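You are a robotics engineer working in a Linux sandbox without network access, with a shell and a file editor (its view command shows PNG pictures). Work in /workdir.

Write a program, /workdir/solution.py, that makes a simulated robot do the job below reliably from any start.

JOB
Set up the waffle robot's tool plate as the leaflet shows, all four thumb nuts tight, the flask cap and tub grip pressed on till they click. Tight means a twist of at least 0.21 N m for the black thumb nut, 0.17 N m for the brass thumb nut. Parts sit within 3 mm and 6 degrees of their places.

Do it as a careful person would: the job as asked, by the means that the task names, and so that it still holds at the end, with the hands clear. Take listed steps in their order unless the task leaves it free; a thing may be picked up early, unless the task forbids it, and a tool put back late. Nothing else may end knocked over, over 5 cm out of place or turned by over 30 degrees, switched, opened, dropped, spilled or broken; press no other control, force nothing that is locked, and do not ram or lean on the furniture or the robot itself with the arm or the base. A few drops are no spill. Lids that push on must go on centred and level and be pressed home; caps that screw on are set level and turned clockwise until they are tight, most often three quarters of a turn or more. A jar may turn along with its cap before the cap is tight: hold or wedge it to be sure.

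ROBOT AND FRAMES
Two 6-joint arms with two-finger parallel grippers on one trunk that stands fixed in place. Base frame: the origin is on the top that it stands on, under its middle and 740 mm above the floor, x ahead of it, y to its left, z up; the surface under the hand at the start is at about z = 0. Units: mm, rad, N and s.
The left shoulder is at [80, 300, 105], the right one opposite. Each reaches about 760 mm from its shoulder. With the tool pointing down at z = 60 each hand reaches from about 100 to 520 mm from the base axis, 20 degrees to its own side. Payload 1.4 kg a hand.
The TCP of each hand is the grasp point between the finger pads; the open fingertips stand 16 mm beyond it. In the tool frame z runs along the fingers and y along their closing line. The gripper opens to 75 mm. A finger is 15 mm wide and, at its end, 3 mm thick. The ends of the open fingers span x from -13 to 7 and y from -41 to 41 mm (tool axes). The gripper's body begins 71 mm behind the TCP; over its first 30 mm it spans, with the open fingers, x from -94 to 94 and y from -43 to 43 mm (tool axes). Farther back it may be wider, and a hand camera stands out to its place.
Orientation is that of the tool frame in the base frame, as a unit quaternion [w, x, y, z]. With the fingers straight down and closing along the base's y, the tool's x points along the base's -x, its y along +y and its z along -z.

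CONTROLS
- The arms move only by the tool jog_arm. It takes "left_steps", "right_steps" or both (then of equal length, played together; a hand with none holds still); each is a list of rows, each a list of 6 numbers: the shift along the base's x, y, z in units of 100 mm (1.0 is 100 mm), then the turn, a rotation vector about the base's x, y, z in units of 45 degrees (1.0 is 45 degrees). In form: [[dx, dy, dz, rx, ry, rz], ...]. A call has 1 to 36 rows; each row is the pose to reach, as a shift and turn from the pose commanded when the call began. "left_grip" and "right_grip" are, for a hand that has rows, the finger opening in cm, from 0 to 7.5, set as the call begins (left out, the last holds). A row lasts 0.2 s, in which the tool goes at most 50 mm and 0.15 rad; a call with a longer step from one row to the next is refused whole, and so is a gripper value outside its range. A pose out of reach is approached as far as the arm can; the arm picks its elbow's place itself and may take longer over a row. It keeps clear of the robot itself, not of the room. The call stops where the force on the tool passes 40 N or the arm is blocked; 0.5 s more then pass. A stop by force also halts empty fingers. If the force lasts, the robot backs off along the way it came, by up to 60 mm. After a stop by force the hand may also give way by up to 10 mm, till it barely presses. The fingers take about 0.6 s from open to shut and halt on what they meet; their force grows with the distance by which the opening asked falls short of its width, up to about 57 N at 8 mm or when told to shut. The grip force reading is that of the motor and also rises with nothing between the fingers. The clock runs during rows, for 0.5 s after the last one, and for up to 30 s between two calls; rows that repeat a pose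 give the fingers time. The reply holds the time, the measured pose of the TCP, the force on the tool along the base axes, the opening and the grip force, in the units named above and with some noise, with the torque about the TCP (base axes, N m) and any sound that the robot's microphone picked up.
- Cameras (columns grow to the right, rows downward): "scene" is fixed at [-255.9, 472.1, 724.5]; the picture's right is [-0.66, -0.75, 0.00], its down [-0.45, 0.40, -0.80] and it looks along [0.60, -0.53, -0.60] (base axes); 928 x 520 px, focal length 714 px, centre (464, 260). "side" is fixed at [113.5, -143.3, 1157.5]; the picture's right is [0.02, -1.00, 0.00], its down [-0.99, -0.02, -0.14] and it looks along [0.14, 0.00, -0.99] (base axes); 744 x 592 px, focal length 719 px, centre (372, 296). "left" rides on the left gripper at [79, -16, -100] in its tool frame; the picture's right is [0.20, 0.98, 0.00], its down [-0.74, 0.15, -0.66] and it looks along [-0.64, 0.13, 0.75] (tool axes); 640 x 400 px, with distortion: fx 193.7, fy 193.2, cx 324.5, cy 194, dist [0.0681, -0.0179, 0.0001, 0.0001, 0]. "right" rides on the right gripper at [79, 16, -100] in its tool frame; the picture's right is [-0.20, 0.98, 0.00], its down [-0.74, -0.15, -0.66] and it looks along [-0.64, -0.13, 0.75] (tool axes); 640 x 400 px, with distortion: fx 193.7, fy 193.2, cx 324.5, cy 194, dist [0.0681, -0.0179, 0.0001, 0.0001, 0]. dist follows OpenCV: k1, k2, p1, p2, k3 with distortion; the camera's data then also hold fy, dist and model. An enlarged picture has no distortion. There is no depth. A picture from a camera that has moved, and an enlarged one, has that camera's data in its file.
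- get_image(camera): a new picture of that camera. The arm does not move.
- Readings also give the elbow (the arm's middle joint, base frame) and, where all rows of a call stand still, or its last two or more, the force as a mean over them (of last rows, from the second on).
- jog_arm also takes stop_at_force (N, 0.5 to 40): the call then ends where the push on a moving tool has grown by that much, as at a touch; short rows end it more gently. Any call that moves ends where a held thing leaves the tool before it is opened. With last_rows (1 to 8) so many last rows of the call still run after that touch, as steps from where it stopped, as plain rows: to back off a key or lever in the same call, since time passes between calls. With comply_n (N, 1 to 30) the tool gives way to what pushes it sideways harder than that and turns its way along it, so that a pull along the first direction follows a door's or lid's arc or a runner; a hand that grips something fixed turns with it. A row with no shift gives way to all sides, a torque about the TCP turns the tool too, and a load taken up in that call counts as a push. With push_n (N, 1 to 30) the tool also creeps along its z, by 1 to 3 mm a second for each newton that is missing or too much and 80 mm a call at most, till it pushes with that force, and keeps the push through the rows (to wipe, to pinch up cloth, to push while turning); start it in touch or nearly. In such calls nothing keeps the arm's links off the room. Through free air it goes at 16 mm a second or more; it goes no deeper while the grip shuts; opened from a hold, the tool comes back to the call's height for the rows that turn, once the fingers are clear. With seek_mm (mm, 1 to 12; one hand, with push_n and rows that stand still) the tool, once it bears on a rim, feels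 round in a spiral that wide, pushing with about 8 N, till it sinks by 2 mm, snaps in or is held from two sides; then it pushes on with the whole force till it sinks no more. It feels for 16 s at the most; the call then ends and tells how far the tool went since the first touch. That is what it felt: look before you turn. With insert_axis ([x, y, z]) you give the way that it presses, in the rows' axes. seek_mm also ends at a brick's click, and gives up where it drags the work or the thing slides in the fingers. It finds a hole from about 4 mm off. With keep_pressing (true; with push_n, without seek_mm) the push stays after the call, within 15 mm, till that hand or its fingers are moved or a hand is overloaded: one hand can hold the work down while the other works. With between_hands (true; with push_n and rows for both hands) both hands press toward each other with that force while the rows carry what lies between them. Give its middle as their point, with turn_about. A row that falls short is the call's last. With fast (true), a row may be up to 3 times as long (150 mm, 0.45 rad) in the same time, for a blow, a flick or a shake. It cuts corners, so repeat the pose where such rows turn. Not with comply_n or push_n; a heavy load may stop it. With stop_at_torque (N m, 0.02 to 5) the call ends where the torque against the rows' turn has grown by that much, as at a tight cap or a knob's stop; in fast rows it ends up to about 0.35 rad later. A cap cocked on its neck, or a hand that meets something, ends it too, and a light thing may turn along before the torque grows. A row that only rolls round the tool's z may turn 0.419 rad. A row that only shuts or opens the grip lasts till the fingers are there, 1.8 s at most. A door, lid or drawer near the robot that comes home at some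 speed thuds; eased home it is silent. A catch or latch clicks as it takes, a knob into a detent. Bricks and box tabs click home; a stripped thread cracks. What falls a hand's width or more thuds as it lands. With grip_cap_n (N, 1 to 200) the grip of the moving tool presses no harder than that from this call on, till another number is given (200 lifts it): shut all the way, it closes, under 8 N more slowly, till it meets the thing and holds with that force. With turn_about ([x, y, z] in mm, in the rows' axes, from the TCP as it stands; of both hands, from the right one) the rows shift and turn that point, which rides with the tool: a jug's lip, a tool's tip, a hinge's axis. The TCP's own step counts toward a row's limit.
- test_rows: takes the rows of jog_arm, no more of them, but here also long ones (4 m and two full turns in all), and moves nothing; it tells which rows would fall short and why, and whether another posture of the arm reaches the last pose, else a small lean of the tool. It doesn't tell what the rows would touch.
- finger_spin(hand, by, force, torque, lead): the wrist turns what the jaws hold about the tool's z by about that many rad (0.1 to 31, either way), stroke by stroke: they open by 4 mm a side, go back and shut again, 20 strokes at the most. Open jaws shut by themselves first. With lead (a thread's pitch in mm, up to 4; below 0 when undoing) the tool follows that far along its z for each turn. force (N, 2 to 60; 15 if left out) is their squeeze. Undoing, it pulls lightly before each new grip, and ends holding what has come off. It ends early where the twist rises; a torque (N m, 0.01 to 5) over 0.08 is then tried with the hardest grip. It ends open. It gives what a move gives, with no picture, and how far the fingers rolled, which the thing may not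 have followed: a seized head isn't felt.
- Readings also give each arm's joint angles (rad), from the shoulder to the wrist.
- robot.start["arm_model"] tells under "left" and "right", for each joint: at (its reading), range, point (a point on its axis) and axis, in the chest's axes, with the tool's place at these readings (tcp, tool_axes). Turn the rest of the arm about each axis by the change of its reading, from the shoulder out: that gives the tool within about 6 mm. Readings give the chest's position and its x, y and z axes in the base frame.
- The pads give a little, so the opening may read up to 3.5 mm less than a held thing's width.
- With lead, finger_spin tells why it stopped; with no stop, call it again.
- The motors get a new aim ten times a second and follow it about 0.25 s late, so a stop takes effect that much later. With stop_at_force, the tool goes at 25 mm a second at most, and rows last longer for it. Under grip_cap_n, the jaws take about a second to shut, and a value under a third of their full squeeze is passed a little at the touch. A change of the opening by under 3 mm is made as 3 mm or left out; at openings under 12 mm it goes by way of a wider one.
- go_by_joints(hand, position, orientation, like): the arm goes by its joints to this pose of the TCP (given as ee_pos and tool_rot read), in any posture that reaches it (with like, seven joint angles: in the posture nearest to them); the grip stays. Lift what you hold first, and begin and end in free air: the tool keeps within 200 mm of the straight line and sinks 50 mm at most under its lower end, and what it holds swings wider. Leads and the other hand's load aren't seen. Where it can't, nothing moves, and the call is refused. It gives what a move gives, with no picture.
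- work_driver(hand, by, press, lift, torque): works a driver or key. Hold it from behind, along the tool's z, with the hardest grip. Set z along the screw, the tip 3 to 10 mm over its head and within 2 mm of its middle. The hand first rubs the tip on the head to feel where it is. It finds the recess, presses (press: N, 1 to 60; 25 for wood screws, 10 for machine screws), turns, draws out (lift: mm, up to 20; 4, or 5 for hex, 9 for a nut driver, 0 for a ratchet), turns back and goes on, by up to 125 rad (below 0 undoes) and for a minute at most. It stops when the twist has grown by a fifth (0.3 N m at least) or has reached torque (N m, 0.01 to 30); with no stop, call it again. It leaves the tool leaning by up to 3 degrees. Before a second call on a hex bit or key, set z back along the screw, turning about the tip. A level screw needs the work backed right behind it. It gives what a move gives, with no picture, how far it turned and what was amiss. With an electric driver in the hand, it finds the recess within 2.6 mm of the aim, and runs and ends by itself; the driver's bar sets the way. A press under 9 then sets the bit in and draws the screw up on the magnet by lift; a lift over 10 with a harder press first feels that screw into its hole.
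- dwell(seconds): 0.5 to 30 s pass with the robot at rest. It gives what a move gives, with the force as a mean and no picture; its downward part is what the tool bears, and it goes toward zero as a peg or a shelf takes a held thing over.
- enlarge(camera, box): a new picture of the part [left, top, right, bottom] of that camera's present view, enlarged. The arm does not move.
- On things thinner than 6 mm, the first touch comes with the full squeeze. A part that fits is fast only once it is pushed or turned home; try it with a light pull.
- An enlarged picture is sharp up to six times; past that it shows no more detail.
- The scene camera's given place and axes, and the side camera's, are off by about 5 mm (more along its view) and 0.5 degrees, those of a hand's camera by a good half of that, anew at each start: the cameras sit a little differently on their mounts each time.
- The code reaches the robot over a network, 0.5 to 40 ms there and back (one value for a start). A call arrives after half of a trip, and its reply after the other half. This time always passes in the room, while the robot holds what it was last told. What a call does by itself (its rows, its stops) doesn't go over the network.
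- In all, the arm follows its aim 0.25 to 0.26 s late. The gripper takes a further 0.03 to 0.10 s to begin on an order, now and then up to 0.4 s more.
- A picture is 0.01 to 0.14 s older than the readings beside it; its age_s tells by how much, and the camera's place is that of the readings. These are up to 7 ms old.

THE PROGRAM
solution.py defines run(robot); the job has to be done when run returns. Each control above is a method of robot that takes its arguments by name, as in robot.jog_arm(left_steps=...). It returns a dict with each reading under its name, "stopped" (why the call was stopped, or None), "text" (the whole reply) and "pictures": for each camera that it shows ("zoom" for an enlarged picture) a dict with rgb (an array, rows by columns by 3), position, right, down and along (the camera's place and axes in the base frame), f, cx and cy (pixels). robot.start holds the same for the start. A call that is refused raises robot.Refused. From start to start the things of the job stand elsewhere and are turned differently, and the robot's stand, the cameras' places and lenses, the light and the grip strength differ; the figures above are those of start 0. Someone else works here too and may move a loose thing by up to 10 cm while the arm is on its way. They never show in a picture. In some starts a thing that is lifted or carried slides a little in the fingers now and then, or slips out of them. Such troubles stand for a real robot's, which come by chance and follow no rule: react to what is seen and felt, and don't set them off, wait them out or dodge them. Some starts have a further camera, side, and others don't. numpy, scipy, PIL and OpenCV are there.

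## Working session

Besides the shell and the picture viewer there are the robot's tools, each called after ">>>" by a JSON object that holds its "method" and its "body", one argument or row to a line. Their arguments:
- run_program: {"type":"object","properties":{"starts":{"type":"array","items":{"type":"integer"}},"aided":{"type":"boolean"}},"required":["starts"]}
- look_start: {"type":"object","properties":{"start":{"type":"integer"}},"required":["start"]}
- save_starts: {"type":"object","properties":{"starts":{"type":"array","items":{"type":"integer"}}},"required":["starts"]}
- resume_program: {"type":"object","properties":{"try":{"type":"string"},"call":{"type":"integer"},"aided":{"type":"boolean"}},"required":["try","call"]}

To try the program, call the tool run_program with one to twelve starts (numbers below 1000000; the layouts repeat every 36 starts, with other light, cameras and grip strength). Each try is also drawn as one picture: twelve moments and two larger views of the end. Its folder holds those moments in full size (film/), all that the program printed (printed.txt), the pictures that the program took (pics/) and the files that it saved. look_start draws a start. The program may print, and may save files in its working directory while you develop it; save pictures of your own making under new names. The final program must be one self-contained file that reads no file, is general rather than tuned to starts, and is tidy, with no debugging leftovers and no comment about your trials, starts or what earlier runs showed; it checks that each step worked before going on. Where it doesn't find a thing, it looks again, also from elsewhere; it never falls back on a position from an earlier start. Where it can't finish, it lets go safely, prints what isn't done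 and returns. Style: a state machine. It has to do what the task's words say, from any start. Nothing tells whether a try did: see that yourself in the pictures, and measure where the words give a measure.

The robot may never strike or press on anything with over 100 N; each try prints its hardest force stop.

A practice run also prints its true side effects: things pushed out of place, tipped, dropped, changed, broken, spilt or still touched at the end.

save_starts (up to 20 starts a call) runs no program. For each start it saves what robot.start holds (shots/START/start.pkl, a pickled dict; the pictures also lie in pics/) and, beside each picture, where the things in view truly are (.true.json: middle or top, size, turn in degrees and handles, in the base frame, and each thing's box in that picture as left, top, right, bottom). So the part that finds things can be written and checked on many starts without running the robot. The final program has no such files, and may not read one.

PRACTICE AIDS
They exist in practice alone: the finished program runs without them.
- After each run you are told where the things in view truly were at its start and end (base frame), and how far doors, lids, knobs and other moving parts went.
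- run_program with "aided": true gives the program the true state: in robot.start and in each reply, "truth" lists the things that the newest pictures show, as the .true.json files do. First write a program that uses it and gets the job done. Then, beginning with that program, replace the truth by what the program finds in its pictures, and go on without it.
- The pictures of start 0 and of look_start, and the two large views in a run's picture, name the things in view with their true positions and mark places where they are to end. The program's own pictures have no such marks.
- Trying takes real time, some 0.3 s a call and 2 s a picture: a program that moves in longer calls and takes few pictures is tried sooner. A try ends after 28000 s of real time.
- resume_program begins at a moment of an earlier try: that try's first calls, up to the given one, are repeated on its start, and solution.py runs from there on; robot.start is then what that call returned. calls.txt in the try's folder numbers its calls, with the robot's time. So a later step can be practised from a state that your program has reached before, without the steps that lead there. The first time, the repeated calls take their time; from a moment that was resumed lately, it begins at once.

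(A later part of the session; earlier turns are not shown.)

```bash
cd /workdir; cat dev/build.py; cat dev/hooks.py
```

```text
"""Concatenates src/*.py into one self-contained file."""
import glob,re,sys
parts=[]
for fn in sorted(glob.glob('/workdir/src/[a-z]_*.py')):
    s=open(fn).read()
    s=re.sub(r'^from [a-z]_\w+ import \*\n+','',s)
    parts.append(s.strip('\n'))
out=sys.argv[1] if len(sys.argv)>1 else '/workdir/tmp/built.py'
open(out,'w').write('\n\n\n'.join(parts)+'\n')
print(out,len(open(out).readlines()),'lines')
"""Development wrapper: logs calls, states and annotated views; supports resuming."""
import sys,os,time,pickle,json,traceback,copy,re
os.environ.setdefault('OMP_NUM_THREADS','1')
sys.path[:0]=['/workdir/src','/workdir/dev']
import j_job
from j_job import *
from data import draw
from PIL import Image
CFG=json.load(open('/workdir/dev/cfg.json'))
T0=time.time();LOG=None;N=[0];V=[0]
def log(*a):
    LOG.write('[%d|%ds] '%(N[0],time.time()-T0)+' '.join(str(x) for x in a)+'\n');LOG.flush()
def f(v,d=1): return '['+' '.join('%.*f'%(d,x) for x in v)+']'
def tw(t): return f(t[:3])+f(t[3:]/DEG)
STD=re.compile(r'^(t|(left|right)_[a-z_ ]+|chest [a-z]+|(left|right) joints allow.*):')
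class Proxy:
    def __init__(s,r): s.r=r;s.start=r.start;s.Refused=r.Refused
    def __getattr__(s,n):
        if n.startswith('__'): raise AttributeError(n)
        def call(**k):
            N[0]+=1
            try: r=getattr(s.r,n)(**k)
            except s.Refused as e: log('!! REFUSED',n,str(e)[:300]);raise
            if n not in('enlarge','get_image'):
                h=k.get('hand') or ('left' if 'left_steps' in k else 'right')
                extra=' | '.join(l for l in r['text'].split('\n') if l and not STD.match(l))
                o={a:(round(b,2) if isinstance(b,float) else b) for a,b in k.items() if not a.endswith('steps') and a!='hand'}
                rows=k.get(h+'_steps')
                if h+'_ee_pos' in r: log('   ',n[:6],h[0],len(rows) if rows else '',f(np.array(rows[-1][:3])*100) if rows else '',o or '','->',f(r[h+'_ee_pos']),'F',f(r[h+'_force'],0),'M',f(r[h+'_moment'],2),'gap',r[h+'_finger_gap'],r[h+'_gripper_force'],(r['stopped'] or '')[:90],extra[:60] if r['stopped'] else extra,'t%d'%r['t'])
                elif 'every row' not in r['text']: log('   ',n,r['text'][:400])
                if r.get('truth'): TRUTH[:]=r['truth']
            return r
        return call
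TRUTH=[]
_obs=World.observe
def observe(w,v):
    S=_obs(w,v);V[0]+=1
    log('  view',V[0],v.camera,' '.join('%s %.2f'%(b.kind.name,s) for b,s in S.items()))
    if CFG.get('pics',1):
        im=draw(w,v,1);Image.fromarray(im).save('v%03d.jpg'%V[0],quality=85)
    if CFG.get('keep'): pickle.dump((v.camera,v.rgb,v.given,v.focal,v.centre,v.pose,v.screens and [m for _,m in v.screens],[(b.kind.name,w.pose(b),b.hand) for b in w.found()]),open('v%03d.pkl'%V[0],'wb'))
    J=JOB[0]
    if J.body is not None and J.move is not None and J.body.hand and J.steps: log('      held err',tw(twist_between(J.target(),w.pose(J.body))),'slide',tw(twist_between(inv(J.move.grasp),J.body.local)))
    return S
World.observe=observe
_abs=World._absorb
def absorb(w,v,b,fit,gate):
    r=_abs(w,v,b,fit,gate)
    if not r and fit.support>0.6: log('      gated',b.kind.name,'%.2f %d/%d'%(fit.support,w.surprise,gate))
    return r
World._absorb=absorb
_play=Rig.play
RNG=[None];DROP=[0,0]
def play(rig,hand,rows,*a,**k):
    if DROP[0] and rig.load(hand) and len(rows)>5:
        DROP[0]=0;DROP[1]+=1;n=len(rows);b=rig.load(hand)
        i=RNG[0].integers(3,min(14,n-2)) if RNG[0].random()<0.5 else RNG[0].integers(3,n-2)
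        if CFG.get('drop_at'): i=int(CFG['drop_at']*(n-3))
        _play(rig,hand,rows[:i],True)
        log('!! DROP',b.kind.name,'row %d of %d at'%(i,n),f(rig.world.pose(b)[:3,3],0))
        w=b.width;b.width=0
        _play(rig,hand,rows[i:i+2],True,w+7);_play(rig,hand,[],True,0);b.width=w
        raise Slipped
    try: return _play(rig,hand,rows,*a,**k)
    finally:
        if len(rows): log('      at',f((read_pose(rig.reply,hand)-tool_pose(hand,rows[-1]))[:3,3]))
Rig.play=play
_add=Hunt.add
def add(h,v,places):
    t=time.time();r=_add(h,v,places);log('      hunt',h.kind.name,len(h.poses),'poses ->',None if r is None else f(r.pose[:3,3])+f(rotvec(r.pose)/DEG,0)+' %.2f %d %s'%(r.support,r.evidence,r.certain),'%ds'%(time.time()-t));return r
Hunt.add=add
LEFT=[17];JOB=[None];DROPPED=[]
class P(pickle.Pickler):
    def persistent_id(s,o):
        if isinstance(o,Kind): return ('kind',o.name)
        if isinstance(o,Proxy): return ('robot',)
        if isinstance(o,View): return ('none',)
        if isinstance(o,Grasps): return ('grasps',o.kind.name)
class U(pickle.Unpickler):
    def persistent_load(s,p):
        if p[0]=='robot': return s.robot
        if p[0]=='none': return None
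        k=KINDS.get(p[1],OPEN_FINGERS)
        return k if p[0]=='kind' else Grasps(k)
def save(J,name):
    with open('s%04d_%s.pkl'%(N[0],name),'wb') as o: P(o).dump((J,V[0]))
def wrap(name):
    fn=getattr(Job,name)
    def state(J,*a):
        if not a:
            with open('s%04d_%s.pkl'%(N[0],name),'wb') as o: P(o).dump((J,V[0])) if name in CFG.get('save',['choose','press','lose_load','search','put_back','back_off']) else None
            if not os.path.getsize(o.name): os.remove(o.name)
        m=J.move;info=''
        if name=='approach':
            T=J.grasp_pose();info='%s %s w%d+%d tilt %d skew %d at %s -> %s'%(J.body.kind.name,m.hand,m.width,m.opening-m.width,np.degrees(np.arcsin(-T[2,0])),m.skew/DEG,f(J.body.local[:3,3],0),'final' if m.final else f(m.target[:3,3],0))
        if name=='audit': info=' '.join('%s %s %.1f'%(b.kind.name,f((b.local-J.goal(st))[:3,3]),b.kind.mismatch(b.local,J.goal(st))[1]/DEG) for st,b in J.done.items())
        if name=='finish': info=' '.join('%s %s %.1f'%(b.kind.name,f((b.local-J.goal(st))[:3,3]),b.kind.mismatch(b.local,J.goal(st))[1]/DEG) for st,b in J.done.items() if b.local is not None)
        if name=='choose' and J.steps:
            info='%s try %d missing %s'%(J.step.label,J.tries,[b.kind.name for b in J.world.missing()])
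            if J.step.label==CFG.get('stop') or CFG.get('steps') and len(J.steps)<=LEFT[0]-CFG['steps']: log('STOP');return None
        if name in('release','press','insert') and J.body.hand: info=tw(twist_between(J.target(),J.world.pose(J.body)))
        if name in('check','run_down','tighten','reach_nut'): info=f((J.body.local-J.goal())[:3,3])+' %.1f'%(J.body.kind.mismatch(J.body.local,J.goal())[1]/DEG)
        log(name.upper(),info)
        DROP[0]=0
        if name=='carry' and CFG.get('drop'):
            p=CFG['drop'] if not isinstance(CFG['drop'],dict) else CFG['drop'].get(J.body.kind.name,CFG['drop'].get('*',0))
            if J.body not in DROPPED and DROP[1]<CFG.get('most_drops',99):
                DROPPED.append(J.body);DROP[0]=RNG[0].random()<p
        try: r=fn(J,*a)
        except (Slipped,Blocked) as e: log('!!',type(e).__name__);raise
        return r
    def outer(J,*a):
        return state(J,*a)
    outer.__name__=name
    setattr(Job,name,outer)
src=open('/workdir/src/j_job.py').read()
STATES=re.findall(r'def (\w+)\(self\)',src[src.index('# -- the states'):])
for n in STATES:
    if n not in CFG.get('nolog',[]): wrap(n)
def run(robot):
    global LOG,T0
    LOG=open('log.txt','w');T0=time.time();N[0]=V[0]=0;R=Proxy(robot)
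    RNG[0]=np.random.default_rng(int(time.time()*1e3)+os.getpid());DROP[:]=0,0;DROPPED[:]=[]
    try:
        if CFG.get('resume') and robot.start.get('t',0)>0:
            if isinstance(CFG['resume'],list):
                def far(p):
                    u=U(open('/workdir/runs/'+p,'rb'));u.robot=R;r=u.load()[0].rig.reply
                    return sum(norm(np.array(r[h+'_ee_pos'])-robot.start[h+'_ee_pos']) for h in SIDES)+abs(r['t']-robot.start['t'])/20
                CFG['resume']=min(CFG['resume'],key=far);log('resume',CFG['resume'])
            u=U(open('/workdir/runs/'+CFG['resume'],'rb'));u.robot=R;J,V[0]=u.load();JOB[0]=J
            m=re.search(r's(\d+)_(\w+)\.pkl',CFG['resume']);N[0]=int(m[1]);first=getattr(J,CFG.get('state') or m[2])
            for o,d in ((J,dict(done={},audited=False,view=None,reseats=0)),(J.world,dict(shunned=[])),(J.rig,dict(clicked=False,goal=np.eye(4)))):
                for a,b in d.items(): o.__dict__.setdefault(a,b)
            J.done={next(x for x in STEPS if x.label==s.label):b for s,b in J.done.items()}
            LEFT[0]=len(J.steps)
            if CFG.get('script'): exec(open(CFG['script']).read(),dict(globals(),J=J,R=R));return
            J.survey=first;J.run()
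        else:
            J=JOB[0]=Job(R)
            if CFG.get('skip'): STEPS[:]=[s for s in STEPS if not any(k in s.label for k in CFG['skip'])]
            if CFG.get('script'): J.survey();exec(open(CFG['script']).read(),dict(globals(),J=J,R=R))
            else: J.run()
    except Exception: log(traceback.format_exc());print(traceback.format_exc()[-900:])
    import resource;print('real',round(time.time()-T0),'cpu',round(time.process_time()),'MB',resource.getrusage(0).ru_maxrss//1024)
```

```bash
cd /workdir; cat src/j_job.py
```

```text
from i_rig import *

# --------------------------------------------------------------------------------------- job

# Postures (of the right arm, in degrees) from which the hand's camera looks down on the table.
LOOKOUTS = ((25, 0, -10, -6, 20, -90), (15, 10, -20, -6, -20, 90), (-30, 0, -10, -6, -20, 90),
            (5, -14, 0, -6, 0, 0))
MORE_LOOKOUTS = ((55, 10, -20, -6, 0, 0), (-20, 15, -25, -6, 0, 0), (-65, 0, -10, -6, 0, 0),
                 (50, 0, -10, -6, -20, 90), (-60, 0, -10, -6, 20, -90), (20, 20, -30, -6, 0, 0))
MOST_TRIES, MOST_MISHAPS, MOST_PROBES = 12, 10, 16
TABLE_POINTS = AREA[20:-10:10, 35:-35:10].reshape(-1, 3) + 10 * Z


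def corners_of(shape, pose, margin):
    points = apply(pose, np.vstack(shape.solids))
    return (points[:, None] + margin * np.r_[np.eye(3), -np.eye(3)]).reshape(-1, 3)


class Job:
    """The state machine. Each state is a method that returns the next one."""

    def __init__(self, robot):
        self.rig = Rig(robot)
        self.world = self.rig.world
        self.done, self.audited = {}, False
        self.grasps = {kind: Grasps(kind) for kind in KINDS.values() if kind.pinches}
        self.body = self.hand = self.move = self.stroke = self.taken_at = self.view = None
        self.tries = self.surveys = self.mishaps = self.reseats = self.probes = self.strokes = 0
        self.hover, self.drags = 0.0, []

    def run(self):
        state = self.survey
        while state:
            try:
                state = state()
            except Slipped:
                state = self.lose_load
            except (Blocked, self.rig.robot.Refused):
                self.mishaps += 1
                state = self.back_off if self.mishaps < MOST_MISHAPS + 4 else self.abandon

    # -- what the states share

    @property
    def steps(self):
        return [step for step in STEPS if step not in self.done]

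    @property
    def step(self):
        return self.steps[0]

    @property
    def base(self):
        return self.world.named(self.step.base)[0]

    def goal(self, step=None):
        step = step or self.step
        return self.world.named(step.base)[0].local @ shift(*step.seat)

    def target(self):
        """Where the present move is to leave the part."""
        return self.goal() @ self.move.target if self.move.final else self.move.target

    def grasp_pose(self, height=0.0):
        """The tool's pose in the grasp, shifted so that from this height it meets a leaning part squarely."""
        pose, move = self.body.local, self.move
        lean = self.body.kind.upright(pose)[:2] * min(height, 25)
        return shift(*lean) @ skewed(pose @ move.grasp, pose @ move.centre[:, None], move.skew)

    def placing_pose(self, height):
        """The tool's pose with the part so high over its target."""
        return shift(z=height) @ self.target() @ inv(self.body.local)

    def can_place(self):
        """Whether the part can still be set down, as it now sits between the fingers."""
        tool, terrain = self.placing_pose(0), terrain_of(self.world)
        return (self.world.solve(self.hand, tool)[1] > 0
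                and terrain.gap(terrain.bare, tool, np.r_[BODY_POINTS, fingers_at(self.move.width + 3)]) > -1)

    def height(self):
        return (self.world.pose(self.body) - self.target())[2, 3]

    def placed(self, height=0.0):
        """Whether the part is in its place, or at most so high over it. A click outweighs the sight."""
        body = self.body
        if body.clicked:
            return self.near_seat(body, self.step)
        return body.kind.sits(body.local, self.goal(), height + min(0.25 * (self.tries - 1), 1))

    def near_seat(self, body, step):
        if body.local is None or self.world.named(step.base)[0].local is None:
            return False
        return body.kind.mismatch(body.local, self.goal(step))[0] < 10

    def plan(self, planner, *terms):
        """Finds a move for the part whose two ends the robot says it can reach."""
        world, body = self.world, self.body
        for _ in range(15):
            self.move = planner(world, body, self.grasps[body.kind], *terms)
            if not self.move:
                break
            self.hand, body.local = self.move.hand, body.local @ self.move.twin
            ends = self.grasp_pose(), self.target() @ self.move.grasp
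            barred = [(self.hand, pose) for pose in ends if not self.rig.reaches(self.hand, pose)]
            if not barred:
                return True
            world.shunned += barred
        return False

    def on_nut(self):
        """The tool's poses in a stroke on the nut."""
        return shift(*self.goal()[:2, 3], self.body.local[2, 3]) @ self.stroke

    def turn_back(self):
        """Lets go of the nut, returns to the stroke's start and sees how far down it is."""
        poses, tool = self.on_nut(), self.world.tool(self.hand)
        nearest = norm(rotvec(inv(tool) @ poses)).argmin()
        self.rig.trace(self.hand, poses[nearest::-1], 8, 0.38, opening=self.body.kind.core[0] + 12, fast=True)
        self.world.loosen(self.body, spread(0.05, 0.4, 0.05, 0))
        self.world.jostle(self.goal()[:3, 3])
        self.inspect()

    def ease_back(self, pose):
        """Turns a tight nut back from a tool pose until what it has dragged along is straight again."""
        for angle in np.array([3, 5, 6.5, 8]) * DEG:
            self.rig.glide(self.hand, about(self.goal()[:3, 3], np.r_[0, 0, 0, angle * Z]) @ pose, touching=True)
            if self.rig.reply[self.hand + '_moment'][2] < -0.14:
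                break

    def view_from(self, camera, points=TABLE_POINTS):
        """A sharp view of as many of the points as a camera sees well."""
        if camera not in SIDES:
            return self.rig.look(camera, points, 1.25 * norm(self.rig.lenses[camera]['position'] - 330 * X))
        local = apply(inv(self.world.tool(camera) @ self.world.mount(camera)), points)
        return self.rig.look(camera, points[(norm(local) < 570) & (local[:, 1] < 0.4 * local[:, 2])], 500)

    def look_round(self, camera, bar):
        """Looks for all missing parts. From the second survey on, they may lie any way."""
        view = self.view_from(camera)
        if view:
            scan(self.world, view, bar)
            for body in self.world.missing():
                if self.surveys > 1 and body.lead is None and not body.kind.fixed:
                    guess = Hunt(self.world, body).add(view, PLACES)
                    body.lead = guess.pose if guess and guess.support > body.kind.plain else None

    def hunt_for(self, body):
        """Looks from several sides round the place from which a part has gone."""
        likely = [body.lead]
        if self.steps and body.kind.name == self.step.part and self.base.local is not None:
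            likely.append(shift(z=self.step.bearing) @ self.goal())
        hunt = Hunt(self.world, body, likely)
        point = middle = apply(body.lead, body.kind.shape.middle)
        for _ in range(7):
            hand = self.rig.look_out(point, [view.eye for view in hunt.views])
            view = self.view_from(hand, TABLE_POINTS[norm((TABLE_POINTS - point)[:, :2]) < 230])
            if view:
                self.world.observe(view)
                guess = hunt.add(view, PLACES[norm((PLACES - middle)[:, :2]) < 230])
                if guess and guess.certain:
                    hunt.enter(view, guess.pose)
                    break
                point = apply(guess.pose, body.kind.shape.middle) if guess else middle
        body.lead = None

    def inspect(self, *more, margin=14):
        """Takes a close picture of the part. Tells how well it shows, or 0 if it is not there."""
        body = self.body
        points = [corners_of(body.kind.shape, pose, margin) for pose in (self.world.pose(body), *more)]
        self.view = self.rig.look(self.hand, np.vstack(points))
        support = self.world.observe(self.view).get(body, 0.0) if self.view else 0.0
        body.sure |= support >= body.kind.support
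        return support * (support >= body.kind.support)

    def let_go(self):
        """Opens the fingers a little and lifts them off the part."""
        self.rig.open(self.hand, release_opening(self.move.width))
        self.rig.rise(self.hand, 28, touching=True)

    def lose_sight(self):
        self.world.forget(self.body)
        return self.search

    # -- the states

    def survey(self):
        rig, world = self.rig, self.world
        self.surveys += 1
        for hand in SIDES:
            rig.park(hand)
        for camera in rig.fixed_cameras:
            self.look_round(camera, 1.4)
        for lookouts, bar in ((LOOKOUTS, 1.4), (MORE_LOOKOUTS, 1.3)):
            for hand in SIDES:
                for count, lookout in enumerate(lookouts):
                    if world.missing() or self.surveys == 1 and lookouts is LOOKOUTS and count < 3:
                        rig.swing(hand, posture(hand, lookout))
                        self.look_round(hand, bar)
        return self.choose

    def search(self):
        for body in self.world.missing():
            if body.lead is not None:
                self.hunt_for(body)
        return self.choose

    def choose(self):
        """Plans the next move of the leaflet's first step that is not done, or is done no longer."""
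        world = self.world
        for body in world.found():
            if body.misses >= 2 + body.fitted and not body.kind.fixed:
                world.forget(body)
        if any(body.lead is not None for body in world.missing()):
            return self.search
        for step, body in list(self.done.items()):
            body.fitted = self.near_seat(body, step)
            if not body.fitted:
                del self.done[step]
        if not self.steps:
            return self.finish if self.audited else self.audit
        bodies = [body for body in world.named(self.step.part) if body.local is not None and not body.fitted]
        if not bodies or self.base.local is None:
            return self.survey if self.surveys < 4 else self.finish
        self.tries += 1
        if self.tries > MOST_TRIES or self.mishaps >= MOST_MISHAPS:
            return self.finish
        bodies.sort(key=lambda body: norm((body.local - self.goal())[:2, 3]) * (body is not self.body))
        for self.body in bodies:
            if self.step.lead and self.placed(self.step.bearing):
                return self.reach_nut
            if self.placed() and self.body.clicked == self.step.clicks and not self.body.doubted:
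                return self.check
            if self.plan(plan_move, self.step, self.goal()):
                return self.approach
        return self.clear_way if self.body.hunted else self.lose_sight()

    def clear_way(self):
        """Sets aside a loose part that is in the way."""
        body = self.body
        for self.body in in_the_way(self.world, body, self.grasps[body.kind], self.step, self.goal()):
            if self.plan(plan_aside):
                return self.approach
        self.body = body
        return self.shove

    def shove(self):
        """Pushes a part that cannot be gripped where it lies to a better place."""
        rig, body, planned = self.rig, self.body, self.body.local
        for self.hand, poses, way in plan_shoves(self.world, body, self.grasps[body.kind])[:200]:
            if rig.reaches(self.hand, *poses) and rig.reaches(self.hand, poses[0]):
                break
        else:
            self.tries += 2
            return self.lose_sight()
        rig.travel(self.hand, poses[0], 40, tallest(self.world.loose_parts()))
        rig.open(self.hand, FORK)
        self.inspect(margin=40)
        poses = shift(*(body.local - planned)[:2, 3]) @ poses
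        rig.descend(self.hand, poses[0], 0)
        rig.trace(self.hand, poses, 5, touching=True)
        rig.trace(self.hand, poses[::-1], touching=True)
        rig.rise(self.hand, 40, touching=True)
        body.local = shift(*way) @ body.local
        return self.lose_sight()

    def approach(self):
        """Comes down on the part in stages, looking each time whether it still lies as planned."""
        rig, hand, body, planned = self.rig, self.hand, self.body, self.body.local
        floor = tallest(self.world.loose_parts())
        top = apply(body.local, np.vstack(body.kind.shape.solids))[:, 2].max()
        low = np.clip(top + 25 - self.grasp_pose()[2, 3], 30, 60)
        high = max(floor + 32 - self.grasp_pose()[2, 3], low)
        rig.travel(hand, self.grasp_pose(high), high, floor)
        rig.open(hand, self.move.opening)
        self.world.loosen(body, spread(0.3, 0, 0, 0.5))
        supports = []
        for height, margin in ((high, 60), (low, 14), (10, 14))[int(high < low + 25):]:
            if height < high:
                rig.descend(hand, self.grasp_pose(height), height)
            supports.append(self.inspect(margin=margin))
            if not supports[-1]:
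                return self.lose_sight()
            if (body.kind.reversible or body.hunted) and height < high:
                body.local = right_way_round(self.world, self.view, body)
            distance, angle = body.kind.mismatch(body.local, planned)
            if distance > 6 or angle > 6 * DEG:
                return self.choose
        if body.hunted or max(supports) >= body.kind.plain:
            return self.grasp
        rig.rise(hand, 28)
        return self.lose_sight()

    def grasp(self):
        rig, hand, body, move = self.rig, self.hand, self.body, self.move
        rig.settle(hand, shift(z=4) @ self.grasp_pose(4), 0.8)
        rig.glide(hand, self.grasp_pose(), touching=True)
        rig.shut(hand, body.kind.squeeze)
        if not move.width - 4.5 < rig.gap(hand) < move.width + 2 + 30 * abs(move.skew):
            rig.open(hand, move.opening)
            rig.rise(hand, 28, touching=True)
            return self.lose_sight()
        tool = self.taken_at = self.world.tool(hand)
        pose, centre = body.local, (body.local @ move.centre)[:3]
        closing = (pose @ move.grasp)[:3, 1]
        squeezed = np.r_[tool[:3, 1] * ((tool[:3, 3] - centre) @ tool[:3, 1]), np.cross(closing, tool[:3, 1])]
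        doubt = np.r_[0.4, 0.3, 0.3, np.array([0.6, 1, 0.6]) * DEG + abs(move.skew) / 2]
        self.world.take(body, hand, about(centre, squeezed) @ pose, doubt)
        body.width, self.probes = move.width, 0
        rig.rise(hand, 8)
        self.inspect()
        return self.carry

    def carry(self):
        travel = self.step.travel if self.move.final else 0
        self.rig.travel(self.hand, self.placing_pose(travel + 5), 8)
        self.world.loosen(self.body, spread(0.15, 0.15, 0.3, 0.3))
        if not self.inspect(self.target()):
            self.world.loosen(self.body, np.r_[4, 0.5, 4, 2 * DEG, 12 * DEG, 2 * DEG])
            if not self.inspect(margin=30):
                return self.put_back
        if not self.can_place():
            return self.put_back
        self.hover = travel + 2
        return self.align if self.move.final else self.set_down

    def set_down(self):
        self.rig.glide(self.hand, self.placing_pose(4))
        self.rig.glide(self.hand, self.placing_pose(-0.5), 2, touching=True)
        return self.release

    def put_back(self):
        """Sets the part down where it was taken."""
        rig, hand, body = self.rig, self.hand, self.body
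        tool = self.taken_at
        tool = shift(z=max(self.world.floor(tool[:3, 3]) - lowest(body.kind.shape, tool @ body.local), 0)) @ tool
        rig.travel(hand, tool, 15)
        rig.descend(hand, tool, 4)
        rig.glide(hand, tool, 2, touching=True)
        self.move.final = False
        return self.release

    def align(self):
        """Holds the part just over its seat, by sight."""
        self.probes += 1
        if self.probes > MOST_PROBES or not self.can_place():
            return self.put_back
        for _ in range(3):
            self.rig.glide(self.hand, self.placing_pose(self.hover), touching=self.hover < self.step.travel)
            self.inspect(self.target())
            error = twist_between(self.world.pose(self.body), self.target())
            if norm(error[:2]) < 0.8 and norm(error[3:]) < DEG:
                break
        return self.insert

    def insert(self):
        """Lowers the part. If it stands on a rim, the next try goes a little to one side."""
        rig, hand, step = self.rig, self.hand, self.step
        radius, angle = 0.45 * np.sqrt(max(self.probes - 2, 0)), 2.4 * self.probes
        aside = shift(radius * np.cos(angle), radius * np.sin(angle))
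        end, seated = step.bearing - 2, step.bearing + (0.9 + 0.1 * self.probes if step.lead else 2)
        rig.clicked = False
        if step.jiggle:
            along = step.jiggle * self.goal()[:3, 1]
            rig.trace(hand, [shift(*side * along) @ aside @ self.placing_pose(height) for side, height
                             in ((0, 4), (1, 3), (-1, 2), (1, 1), (-1, 0.5), (0, 0))], 1.5, touching=True)
        for height in np.r_[np.arange(self.hover - 7, end + 3, -6), end]:
            rig.glide(hand, aside @ self.placing_pose(height), 3, touching=True)
            if step.clicks and rig.clicked:
                break
            if self.height() > (max(height + 2.8, seated) if height > end else seated):
                self.world.jostle(self.goal()[:3, 3])
                self.hover = min(self.height() + 3.5, step.travel + 2)
                return self.align
        self.world.jostle(self.goal()[:3, 3])
        return self.press if step.clicks else self.release

    def press(self):
        """Pushes harder and harder until the click, making up for how the arm gives way sideways."""
        rig, hand = self.rig, self.hand
        start = aim = self.world.tool(hand)
        for _ in range(6):
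            if not rig.clicked:
                drift = twist_between(self.world.tool(hand), start) * (1, 1, 0, 1, 1, 0)
                aim = shift(z=-3) @ nudged(aim, drift)
                rig.glide(hand, aim, 2, touching=True)
        rig.glide(hand, self.placing_pose(self.height()), 3, touching=True)
        if rig.clicked:
            self.body.clicked = True
            return self.release
        self.hover = self.step.travel + 2
        return self.align

    def release(self):
        world, body = self.world, self.body
        if self.move.final:
            height = self.step.bearing if self.step.lead else 0
            world.put(body, shift(z=height) @ self.target(), spread(0.6, 0.9, 0.9, 1), self.base)
        else:
            world.put(body, world.settled(body.kind, world.pose(body)), spread(1.5, 0.1, 0.1, 2))
        self.let_go()
        body.fell |= self.probes > MOST_PROBES
        if not self.inspect() or body.fell:
            return self.lose_sight()
        return self.check if self.move.final and not self.step.lead else self.choose

    def reach_nut(self):
        rig, body = self.rig, self.body
        self.hand, self.stroke = plan_stroke(self.world, body, self.goal()[:3, 3])
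        rig.travel(self.hand, self.on_nut()[0], 25)
        rig.open(self.hand, body.kind.core[0] + 12)
        self.inspect()
        rig.settle(self.hand, self.on_nut()[0], 1.5)
        self.strokes, self.drags = 0, []
        return self.run_down

    def run_down(self):
        """One stroke with a light grip, which ends where the nut begins to bear."""
        rig, hand, body = self.rig, self.hand, self.body
        self.strokes += 1
        if self.strokes > 20 or (body.local - self.goal())[2, 3] < -3:
            rig.rise(hand, 28, touching=True)
            return self.lose_sight()
        drops = np.arange(len(self.stroke)) * self.step.lead / 72
        poses = [shift(z=-drop) @ pose for drop, pose in zip(drops, self.on_nut())]
        free = rig.trace(hand, poses, 8, 0.38, touching=True, opening=0, grip_cap_n=26, stop_at_torque=0.1,
                         fast=True)
        drag = rig.reply[hand + '_moment'][2]
        if free:
            body.local = shift(z=-drops[-1]) @ body.local
            self.drags.append(drag)
        self.turn_back()
        return self.run_down if free and drag < np.median(self.drags) + 0.1 else self.tighten

    def tighten(self):
        """Turns the nut in small steps with a firm grip until the twist is well over its mark."""
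        rig, hand, twists = self.rig, self.hand, [0, 0]
        rig.shut(hand, self.body.kind.squeeze)
        for pose in self.on_nut()[1:15]:
            rig.glide(hand, pose, touching=True)
            twists.append(rig.reply[hand + '_moment'][2] - np.median(self.drags or [0.1]))
            if min(twists[-2:]) > max(1.5 * self.step.twist, 0.28):
                break
        if min(twists[-2:]) < 1.25 * self.step.twist:
            self.turn_back()
            return self.run_down
        if self.base.kind.play:
            self.ease_back(pose)
        rig.open(hand, self.body.kind.core[0] + 12)
        rig.rise(hand, 28)
        self.world.jostle(self.goal()[:3, 3])
        self.inspect()
        return self.check

    def check(self):
        body = self.body
        if not self.placed():
            return self.choose
        if body.kind.name == 'clamp' and body.local[:3, 2] @ self.goal()[:3, 2] < np.cos(1.8 * DEG):
            if self.reseats < 2 and self.plan(plan_aside):
                return self.reseat
        twins = body.local @ body.kind.symmetries
        body.local = twins[norm(rotvec(inv(self.goal()) @ twins)).argmin()]
        body.fitted, self.tries, self.world.shunned = True, 0, []
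        self.done[self.step] = body
        return self.choose

    def reseat(self):
        """A clamp that sits askew lies on a skewer that is not home. Both are set in anew."""
        self.reseats += 1
        for step in [step for step in self.done if step.part == 'skewer']:
            skewer = self.done.pop(step)
            skewer.fitted, skewer.doubted = False, True
        return self.approach

    def audit(self):
        """Looks the whole plate over once more."""
        plate = self.world.named('plate')[0].local
        points = apply(plate, grid(range(-170, 171, 20), range(-100, 101, 20), (0, 110)))
        self.audited = True
        for along in (-100, 0, 100):
            view = self.view_from(self.rig.look_out(apply(plate, (along, 0, 40))), points)
            if view:
                self.world.observe(view)
        return self.choose

    def lose_load(self):
        self.world.forget(self.body)
        self.rig.open(self.hand, OPEN)
        self.rig.rise(self.hand, 30, touching=True)
        return self.search

    def back_off(self):
        """After an unforeseen touch or a refused move, goes up and takes stock."""
        hand = self.rig.moving
        if hand == self.hand:
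            self.world.shunned.append((hand, self.rig.goal))
        self.rig.rise(hand, 30, touching=True)
        if self.rig.load(hand):
            return self.put_back
        self.look_round(hand, 1.4)
        return self.choose

    def finish(self):
        for hand in SIDES:
            self.rig.park(hand)
        return self.report

    def abandon(self):
        """When the arms can no longer be led, lets go where they are."""
        still = {f'{hand}_steps': [[0] * 6] * 4 for hand in SIDES}
        self.rig.robot.jog_arm(left_grip=OPEN / 10, right_grip=OPEN / 10, **still)
        return self.report

    def report(self):
        print('Not done: ' + ', '.join(step.label for step in self.steps) if self.steps else 'The plate is set up.')


def run(robot):
    Job(robot).run()
```

```bash
cd /workdir; cat src/i_rig.py
```

```text
from h_planner import *

# --------------------------------------------------------------------------------------- rig

ROW_UNITS = np.repeat([100.0, np.pi / 4], 3)
DEAD_BANDS = np.array([0.05, 0.12, 0.1, 0.15, 0.19, 0.26]) * DEG
PARK = (-60, -8, -18, -8, 0, 0)


class Slipped(Exception):
    """The load has left the fingers."""


class Blocked(Exception):
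    """A move through what should be free air was stopped."""


def distorted(picture, rays):
    """The pixels of a camera at which rays (x / z and y / z) arrive."""
    k1, k2 = picture.get('dist', (0, 0))[:2]
    square = np.minimum((rays ** 2).sum(-1, keepdims=True), 3.5)
    return rays * (1 + k1 * square + k2 * square ** 2) * picture['f'] + (picture['cx'], picture['cy'])


def spaced(start, poses, fast):
    """The poses, with more between any two that lie too far apart for one row."""
    result = []
    for before, pose in zip([start, *poses], poses):
        twist = twist_between(before, pose)
        count = int(max(norm(twist[:3]) / 48, norm(twist[3:]) / 0.145) / (3 if fast else 1)) + 1
        result += [nudged(before, twist * (i + 1) / count) for i in range(count)]
    return result


def rows_from(start, poses):
    """The rows of a call that leads from the commanded pose through these poses."""
    rows = np.array([twist_between(start, pose) for pose in poses])
    for before, row in zip(rows, rows[1:]):
        if row[3:] @ before[3:] < -4:
            row[3:] -= 2 * np.pi * unit(row[3:])
    return (rows / ROW_UNITS).tolist()


class Servo:
    """Leads an arm's commands so that its soft, sticky joints end at the readings asked for.

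    Each joint trails its command by a sag and, along its way, by a dead band. Both are learnt.
    """

    def __init__(self, hand, pose):
        self.hand, self.command, self.ways = hand, pose, np.zeros(6)
        self.trails = np.c_[np.zeros(6), DEAD_BANDS]
        self.cov = np.array([np.diag([0.3 * DEG, 0.4 * band]) ** 2 for band in DEAD_BANDS])

    def lead(self, start, rows):
        """The poses to command for rows of joint readings."""
        poses = []
        for before, joints in zip([start, *rows], rows):
            self.ways = np.clip(self.ways + (joints - before) / (0.06 * DEG), -1, 1)
            self.cov[:, 0, 0] += (0.012 * DEG) ** 2 + (0.3 * DEG) ** 2 * norm(joints - before)
            poses.append(tool_pose(self.hand, joints + self.trails[:, 0] + self.trails[:, 1] * self.ways))
        return poses

    def learn(self, joints):
        """Takes in the readings at the end of a move through free air."""
        shares = np.c_[np.ones(6), self.ways]
        misses = solve_joints(self.hand, self.command)[0] - joints - (shares * self.trails).sum(1)
        shared = np.einsum('jab,jb->ja', self.cov, shares)
        gains = shared / ((shared * shares).sum(1, keepdims=True) + (0.07 * DEG) ** 2)
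        self.trails += gains * misses[:, None]
        self.trails[:, 1] = np.clip(self.trails[:, 1], 0, 3 * DEAD_BANDS)
        self.cov -= gains[:, :, None] * shared[:, None]

    def restart(self, pose):
        """After a stop, the robot goes on from its measured pose."""
        self.command, self.ways = pose, np.zeros(6)
        self.cov[:, 0, 0] += (0.2 * DEG) ** 2


class Rig:
    """The robot's arms and cameras, kept in step with the world."""

    def __init__(self, robot):
        self.robot, self.reply, self.lenses = robot, robot.start, robot.start['pictures']
        self.fixed_cameras = [camera for camera in self.lenses if camera not in SIDES]
        self.servos = {hand: Servo(hand, read_pose(robot.start, hand)) for hand in SIDES}
        self.camera_shifts = {hand: [] for hand in SIDES}
        self.world = World(self.fixed_cameras, {hand: self.readings(hand) for hand in SIDES})
        self.fingers_seen, self.parked, self.clicked = set(), set(), False
        self.moving, self.goal = None, np.eye(4)  # the hand that moved last, and where it was bound

    def gap(self, hand):
        return self.reply[hand + '_finger_gap']

    def readings(self, hand):
        return solve_joints(hand, read_pose(self.reply, hand))[0]

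    def load(self, hand):
        return next((body for body in self.world.found() if body.hand == hand), None)

    def note(self, reply):
        """Takes in the readings and sounds of a reply."""
        self.reply = reply
        heard = reply['text'].partition('heard:')[2]
        self.clicked |= 'click' in heard or 'snap' in heard
        for hand in SIDES:
            self.world.follow(hand, self.readings(hand))

    def play(self, hand, rows, touching=False, opening=None, **options):
        """Takes an arm through rows of joint readings. Tells whether it got to their end."""
        self.moving = hand
        self.parked.discard(hand)
        servo, start = self.servos[hand], self.world.joints[hand]
        commands = spaced(servo.command, servo.lead(start, rows), options.get('fast'))
        if opening is not None:
            options[hand + '_grip'] = float(opening) / 10
            commands.insert(0, servo.command)
        for call in np.array_split(commands, (len(commands) + 35) // 36):
            options[hand + '_steps'] = rows_from(servo.command, call)
            self.note(self.robot.jog_arm(**options))
            servo.command, load = call[-1], self.load(hand)
            stopped = self.reply['stopped'] or 'out of reach' in self.reply['text']
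            if stopped:
                servo.restart(read_pose(self.reply, hand))
            if load and self.gap(hand) < load.width - 6:
                raise Slipped
            if stopped and touching:
                return False
            if stopped:
                if not self.reply['stopped']:
                    self.retreat(hand, np.array([start, *rows]))
                raise Blocked
        if not touching:
            servo.learn(self.readings(hand))
        return True

    def retreat(self, hand, rows):
        """Goes back along rows that the arm could not follow to their end."""
        self.play(hand, rows[:max(norm(rows - self.world.joints[hand]).argmin(), 1)][::-1], True)

    def follow(self, hand, way, stride, sweep, **options):
        """Goes through a list of joint readings in rows of at most so many mm and rad."""
        way = np.r_[[self.world.joints[hand]], way]
        fine = np.vstack([np.linspace(start, end, int(abs(end - start).max() / 0.04) + 1, endpoint=False)
                          for start, end in zip(way, way[1:])] + [way[-1]])
        poses = [tool_pose(hand, joints) for joints in fine]
        twists = np.array([twist_between(*pair) for pair in zip(poses, poses[1:])])
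        marks = np.r_[0, np.cumsum(np.maximum(norm(twists[:, :3]) / stride, norm(twists[:, 3:]) / sweep))]
        paces = np.ones(int(marks[-1]) + 1)
        if marks[-1] > 3 and stride > 15:
            paces = np.r_[0.3, 0.6, paces[2:], 0.6, 0.35, 0.15]
        rows = np.array([np.interp(np.cumsum(paces) / paces.sum() * marks[-1], marks, joint)
                         for joint in fine.T]).T
        return self.play(hand, rows, **options)

    def trace(self, hand, poses, stride=8, sweep=0.08, **options):
        """Takes the tool through true poses that lie close together."""
        return self.follow(hand, [self.world.readings_for(hand, pose) for pose in poses], stride, sweep,
                           **options)

    def glide(self, hand, pose, stride=8, **options):
        return self.trace(hand, [pose], stride, **options)

    def settle(self, hand, pose, within):
        """Glides to a true pose and works off what the joints' friction leaves."""
        for _ in range(3):
            self.glide(hand, pose)
            error = twist_between(self.world.tool(hand), pose)
            if norm(error[:2]) < within and abs(error[2]) < 1.5 and norm(error[3:]) < 1.5 * within * DEG:
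                break

    def rise(self, hand, height, **options):
        """Takes the tool straight up, leaning it where the arm needs that."""
        heights = np.linspace(0, height, int(height / 8) + 2)[1:]
        self.trace(hand, raised(self.world, hand, self.world.tool(hand)[None], heights)[0][0], **options)

    def make_room(self, hand):
        for other in SIDES:
            if other != hand:
                self.park(other)

    def can_swing(self, hand, joints, *onward):
        """Asks the robot whether it has room for the way to new joint readings, and on to more."""
        self.make_room(hand)
        way = plan_way(self.world, hand, joints, OPEN, tallest(self.world.loose_parts()))
        way = [*way[np.linspace(0, len(way) - 1, 34 - len(onward)).astype(int)], *onward]
        rows = rows_from(self.servos[hand].command, [tool_pose(hand, each) for each in way])
        return 'would meet' not in self.robot.test_rows(**{hand + '_steps': rows})['text']

    def reaches(self, hand, pose, *onward):
        """Whether the robot has room for the tool to come down to a true pose, and on to more."""
        down = raised(self.world, hand, pose[None], [30, 15, 0])[1][0]
        return self.can_swing(hand, *down, *(self.world.readings_for(hand, each) for each in onward))

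    def look_out(self, point, used=()):
        """Takes a hand to a good view of a point. Tells which hand."""
        for hand, joints in plan_lookouts(self.world, point, used)[:30]:
            if self.can_swing(hand, joints):
                self.swing(hand, joints)
                return hand
        raise Blocked

    def swing(self, hand, joints, floor=0.0):
        """Takes an arm over everything to new joint readings, with the other arm out of the way."""
        self.make_room(hand)
        way = plan_way(self.world, hand, joints, self.gap(hand), floor)
        self.follow(hand, way, *((22, 0.11) if self.load(hand) else (32, 0.13)))

    def travel(self, hand, pose, above, floor=0.0):
        """Swings to a place straight over a true pose."""
        self.goal = pose
        self.swing(hand, raised(self.world, hand, pose[None], [above])[1][0, 0], floor)

    def descend(self, hand, pose, above):
        """Comes straight down to a place over a true pose."""
        start = max((self.world.tool(hand) - pose)[2, 3], above)
        heights = np.linspace(start, above, int((start - above) / 10) + 2)[1:]
        self.trace(hand, raised(self.world, hand, pose[None], heights)[0][0], 14)

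    def park(self, hand):
        if hand not in self.parked:
            floor = tallest(self.world.loose_parts())
            self.follow(hand, plan_way(self.world, hand, posture(hand, PARK), self.gap(hand), floor), 36, 0.13)
            self.parked.add(hand)

    def open(self, hand, opening):
        self.play(hand, [], True, opening)

    def shut(self, hand, force):
        self.play(hand, [], True, 0, grip_cap_n=force)

    def look(self, camera, points, focal=0.0):
        """A view of some points: one enlarged picture, or several for at least this focal length."""
        lens, world = self.lenses[camera], self.world
        size = np.array(lens['rgb'].shape[1::-1])
        pose = world.tool(camera) @ world.mount(camera) if camera in SIDES else picture_pose(lens)
        local = apply(inv(pose), points)
        rays = local[local[:, 2] > 25, :2] / local[local[:, 2] > 25, 2:]
        rays = rays[(abs(distorted(lens, rays) - size / 2) < size / 2).all(1)]
        if not len(rays):
            return None
        low, high = rays.min(0), rays.max(0)
        span = size / (focal or min(6 * lens['f'], *(size / (high - low + 1e-3))))
        counts = np.ceil((high - low) / span * 1.03 if focal else np.ones(2)).astype(int)
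        whole = self.robot.get_image(camera=camera)['pictures'][camera] if counts.max() > 1 else None
        tiles = []
        for place in grid(*[np.linspace(0, 1, count) if count > 1 else [0.5] for count in counts]):
            start = low + (high - low - span) * place
            if ((rays >= start) & (rays <= start + span)).all(1).any():
                pixels = np.clip(distorted(lens, start + span * grid((0, 1), (0, 1))), 0, size)
                box = [*pixels.min(0).tolist(), *pixels.max(0).tolist()]
                tiles.append(self.robot.enlarge(camera=camera, box=box)['pictures']['zoom'])
        return self._view(camera, stitch(whole, tiles) if whole else tiles[0])

    def _view(self, camera, picture):
        view, world = View(camera, picture), self.world
        if camera in SIDES:
            tool, shifts = view.given @ inv(camera_mount(camera)), self.camera_shifts[camera]
            shifts.append(read_pose(self.reply, camera)[:3, 3] - tool[:3, 3])
            view.joints = solve_joints(camera, shift(*np.median(shifts, 0)) @ tool)[0]
            world.follow(camera, view.joints)
            if camera not in self.fingers_seen and self.gap(camera) > OPEN - 1 and world.observe_fingers(view):
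                self.fingers_seen.add(camera)
            back, half = inv(world.mount(camera)), self.gap(camera) / 2
            view.screens = [(PALM, back), *[(FINGERS[side], back @ shift(y=side * half)) for side in FINGERS]]
        world.aim(view)
        block_robot(view, {hand: world.links(hand) for hand in SIDES})
        return view
```

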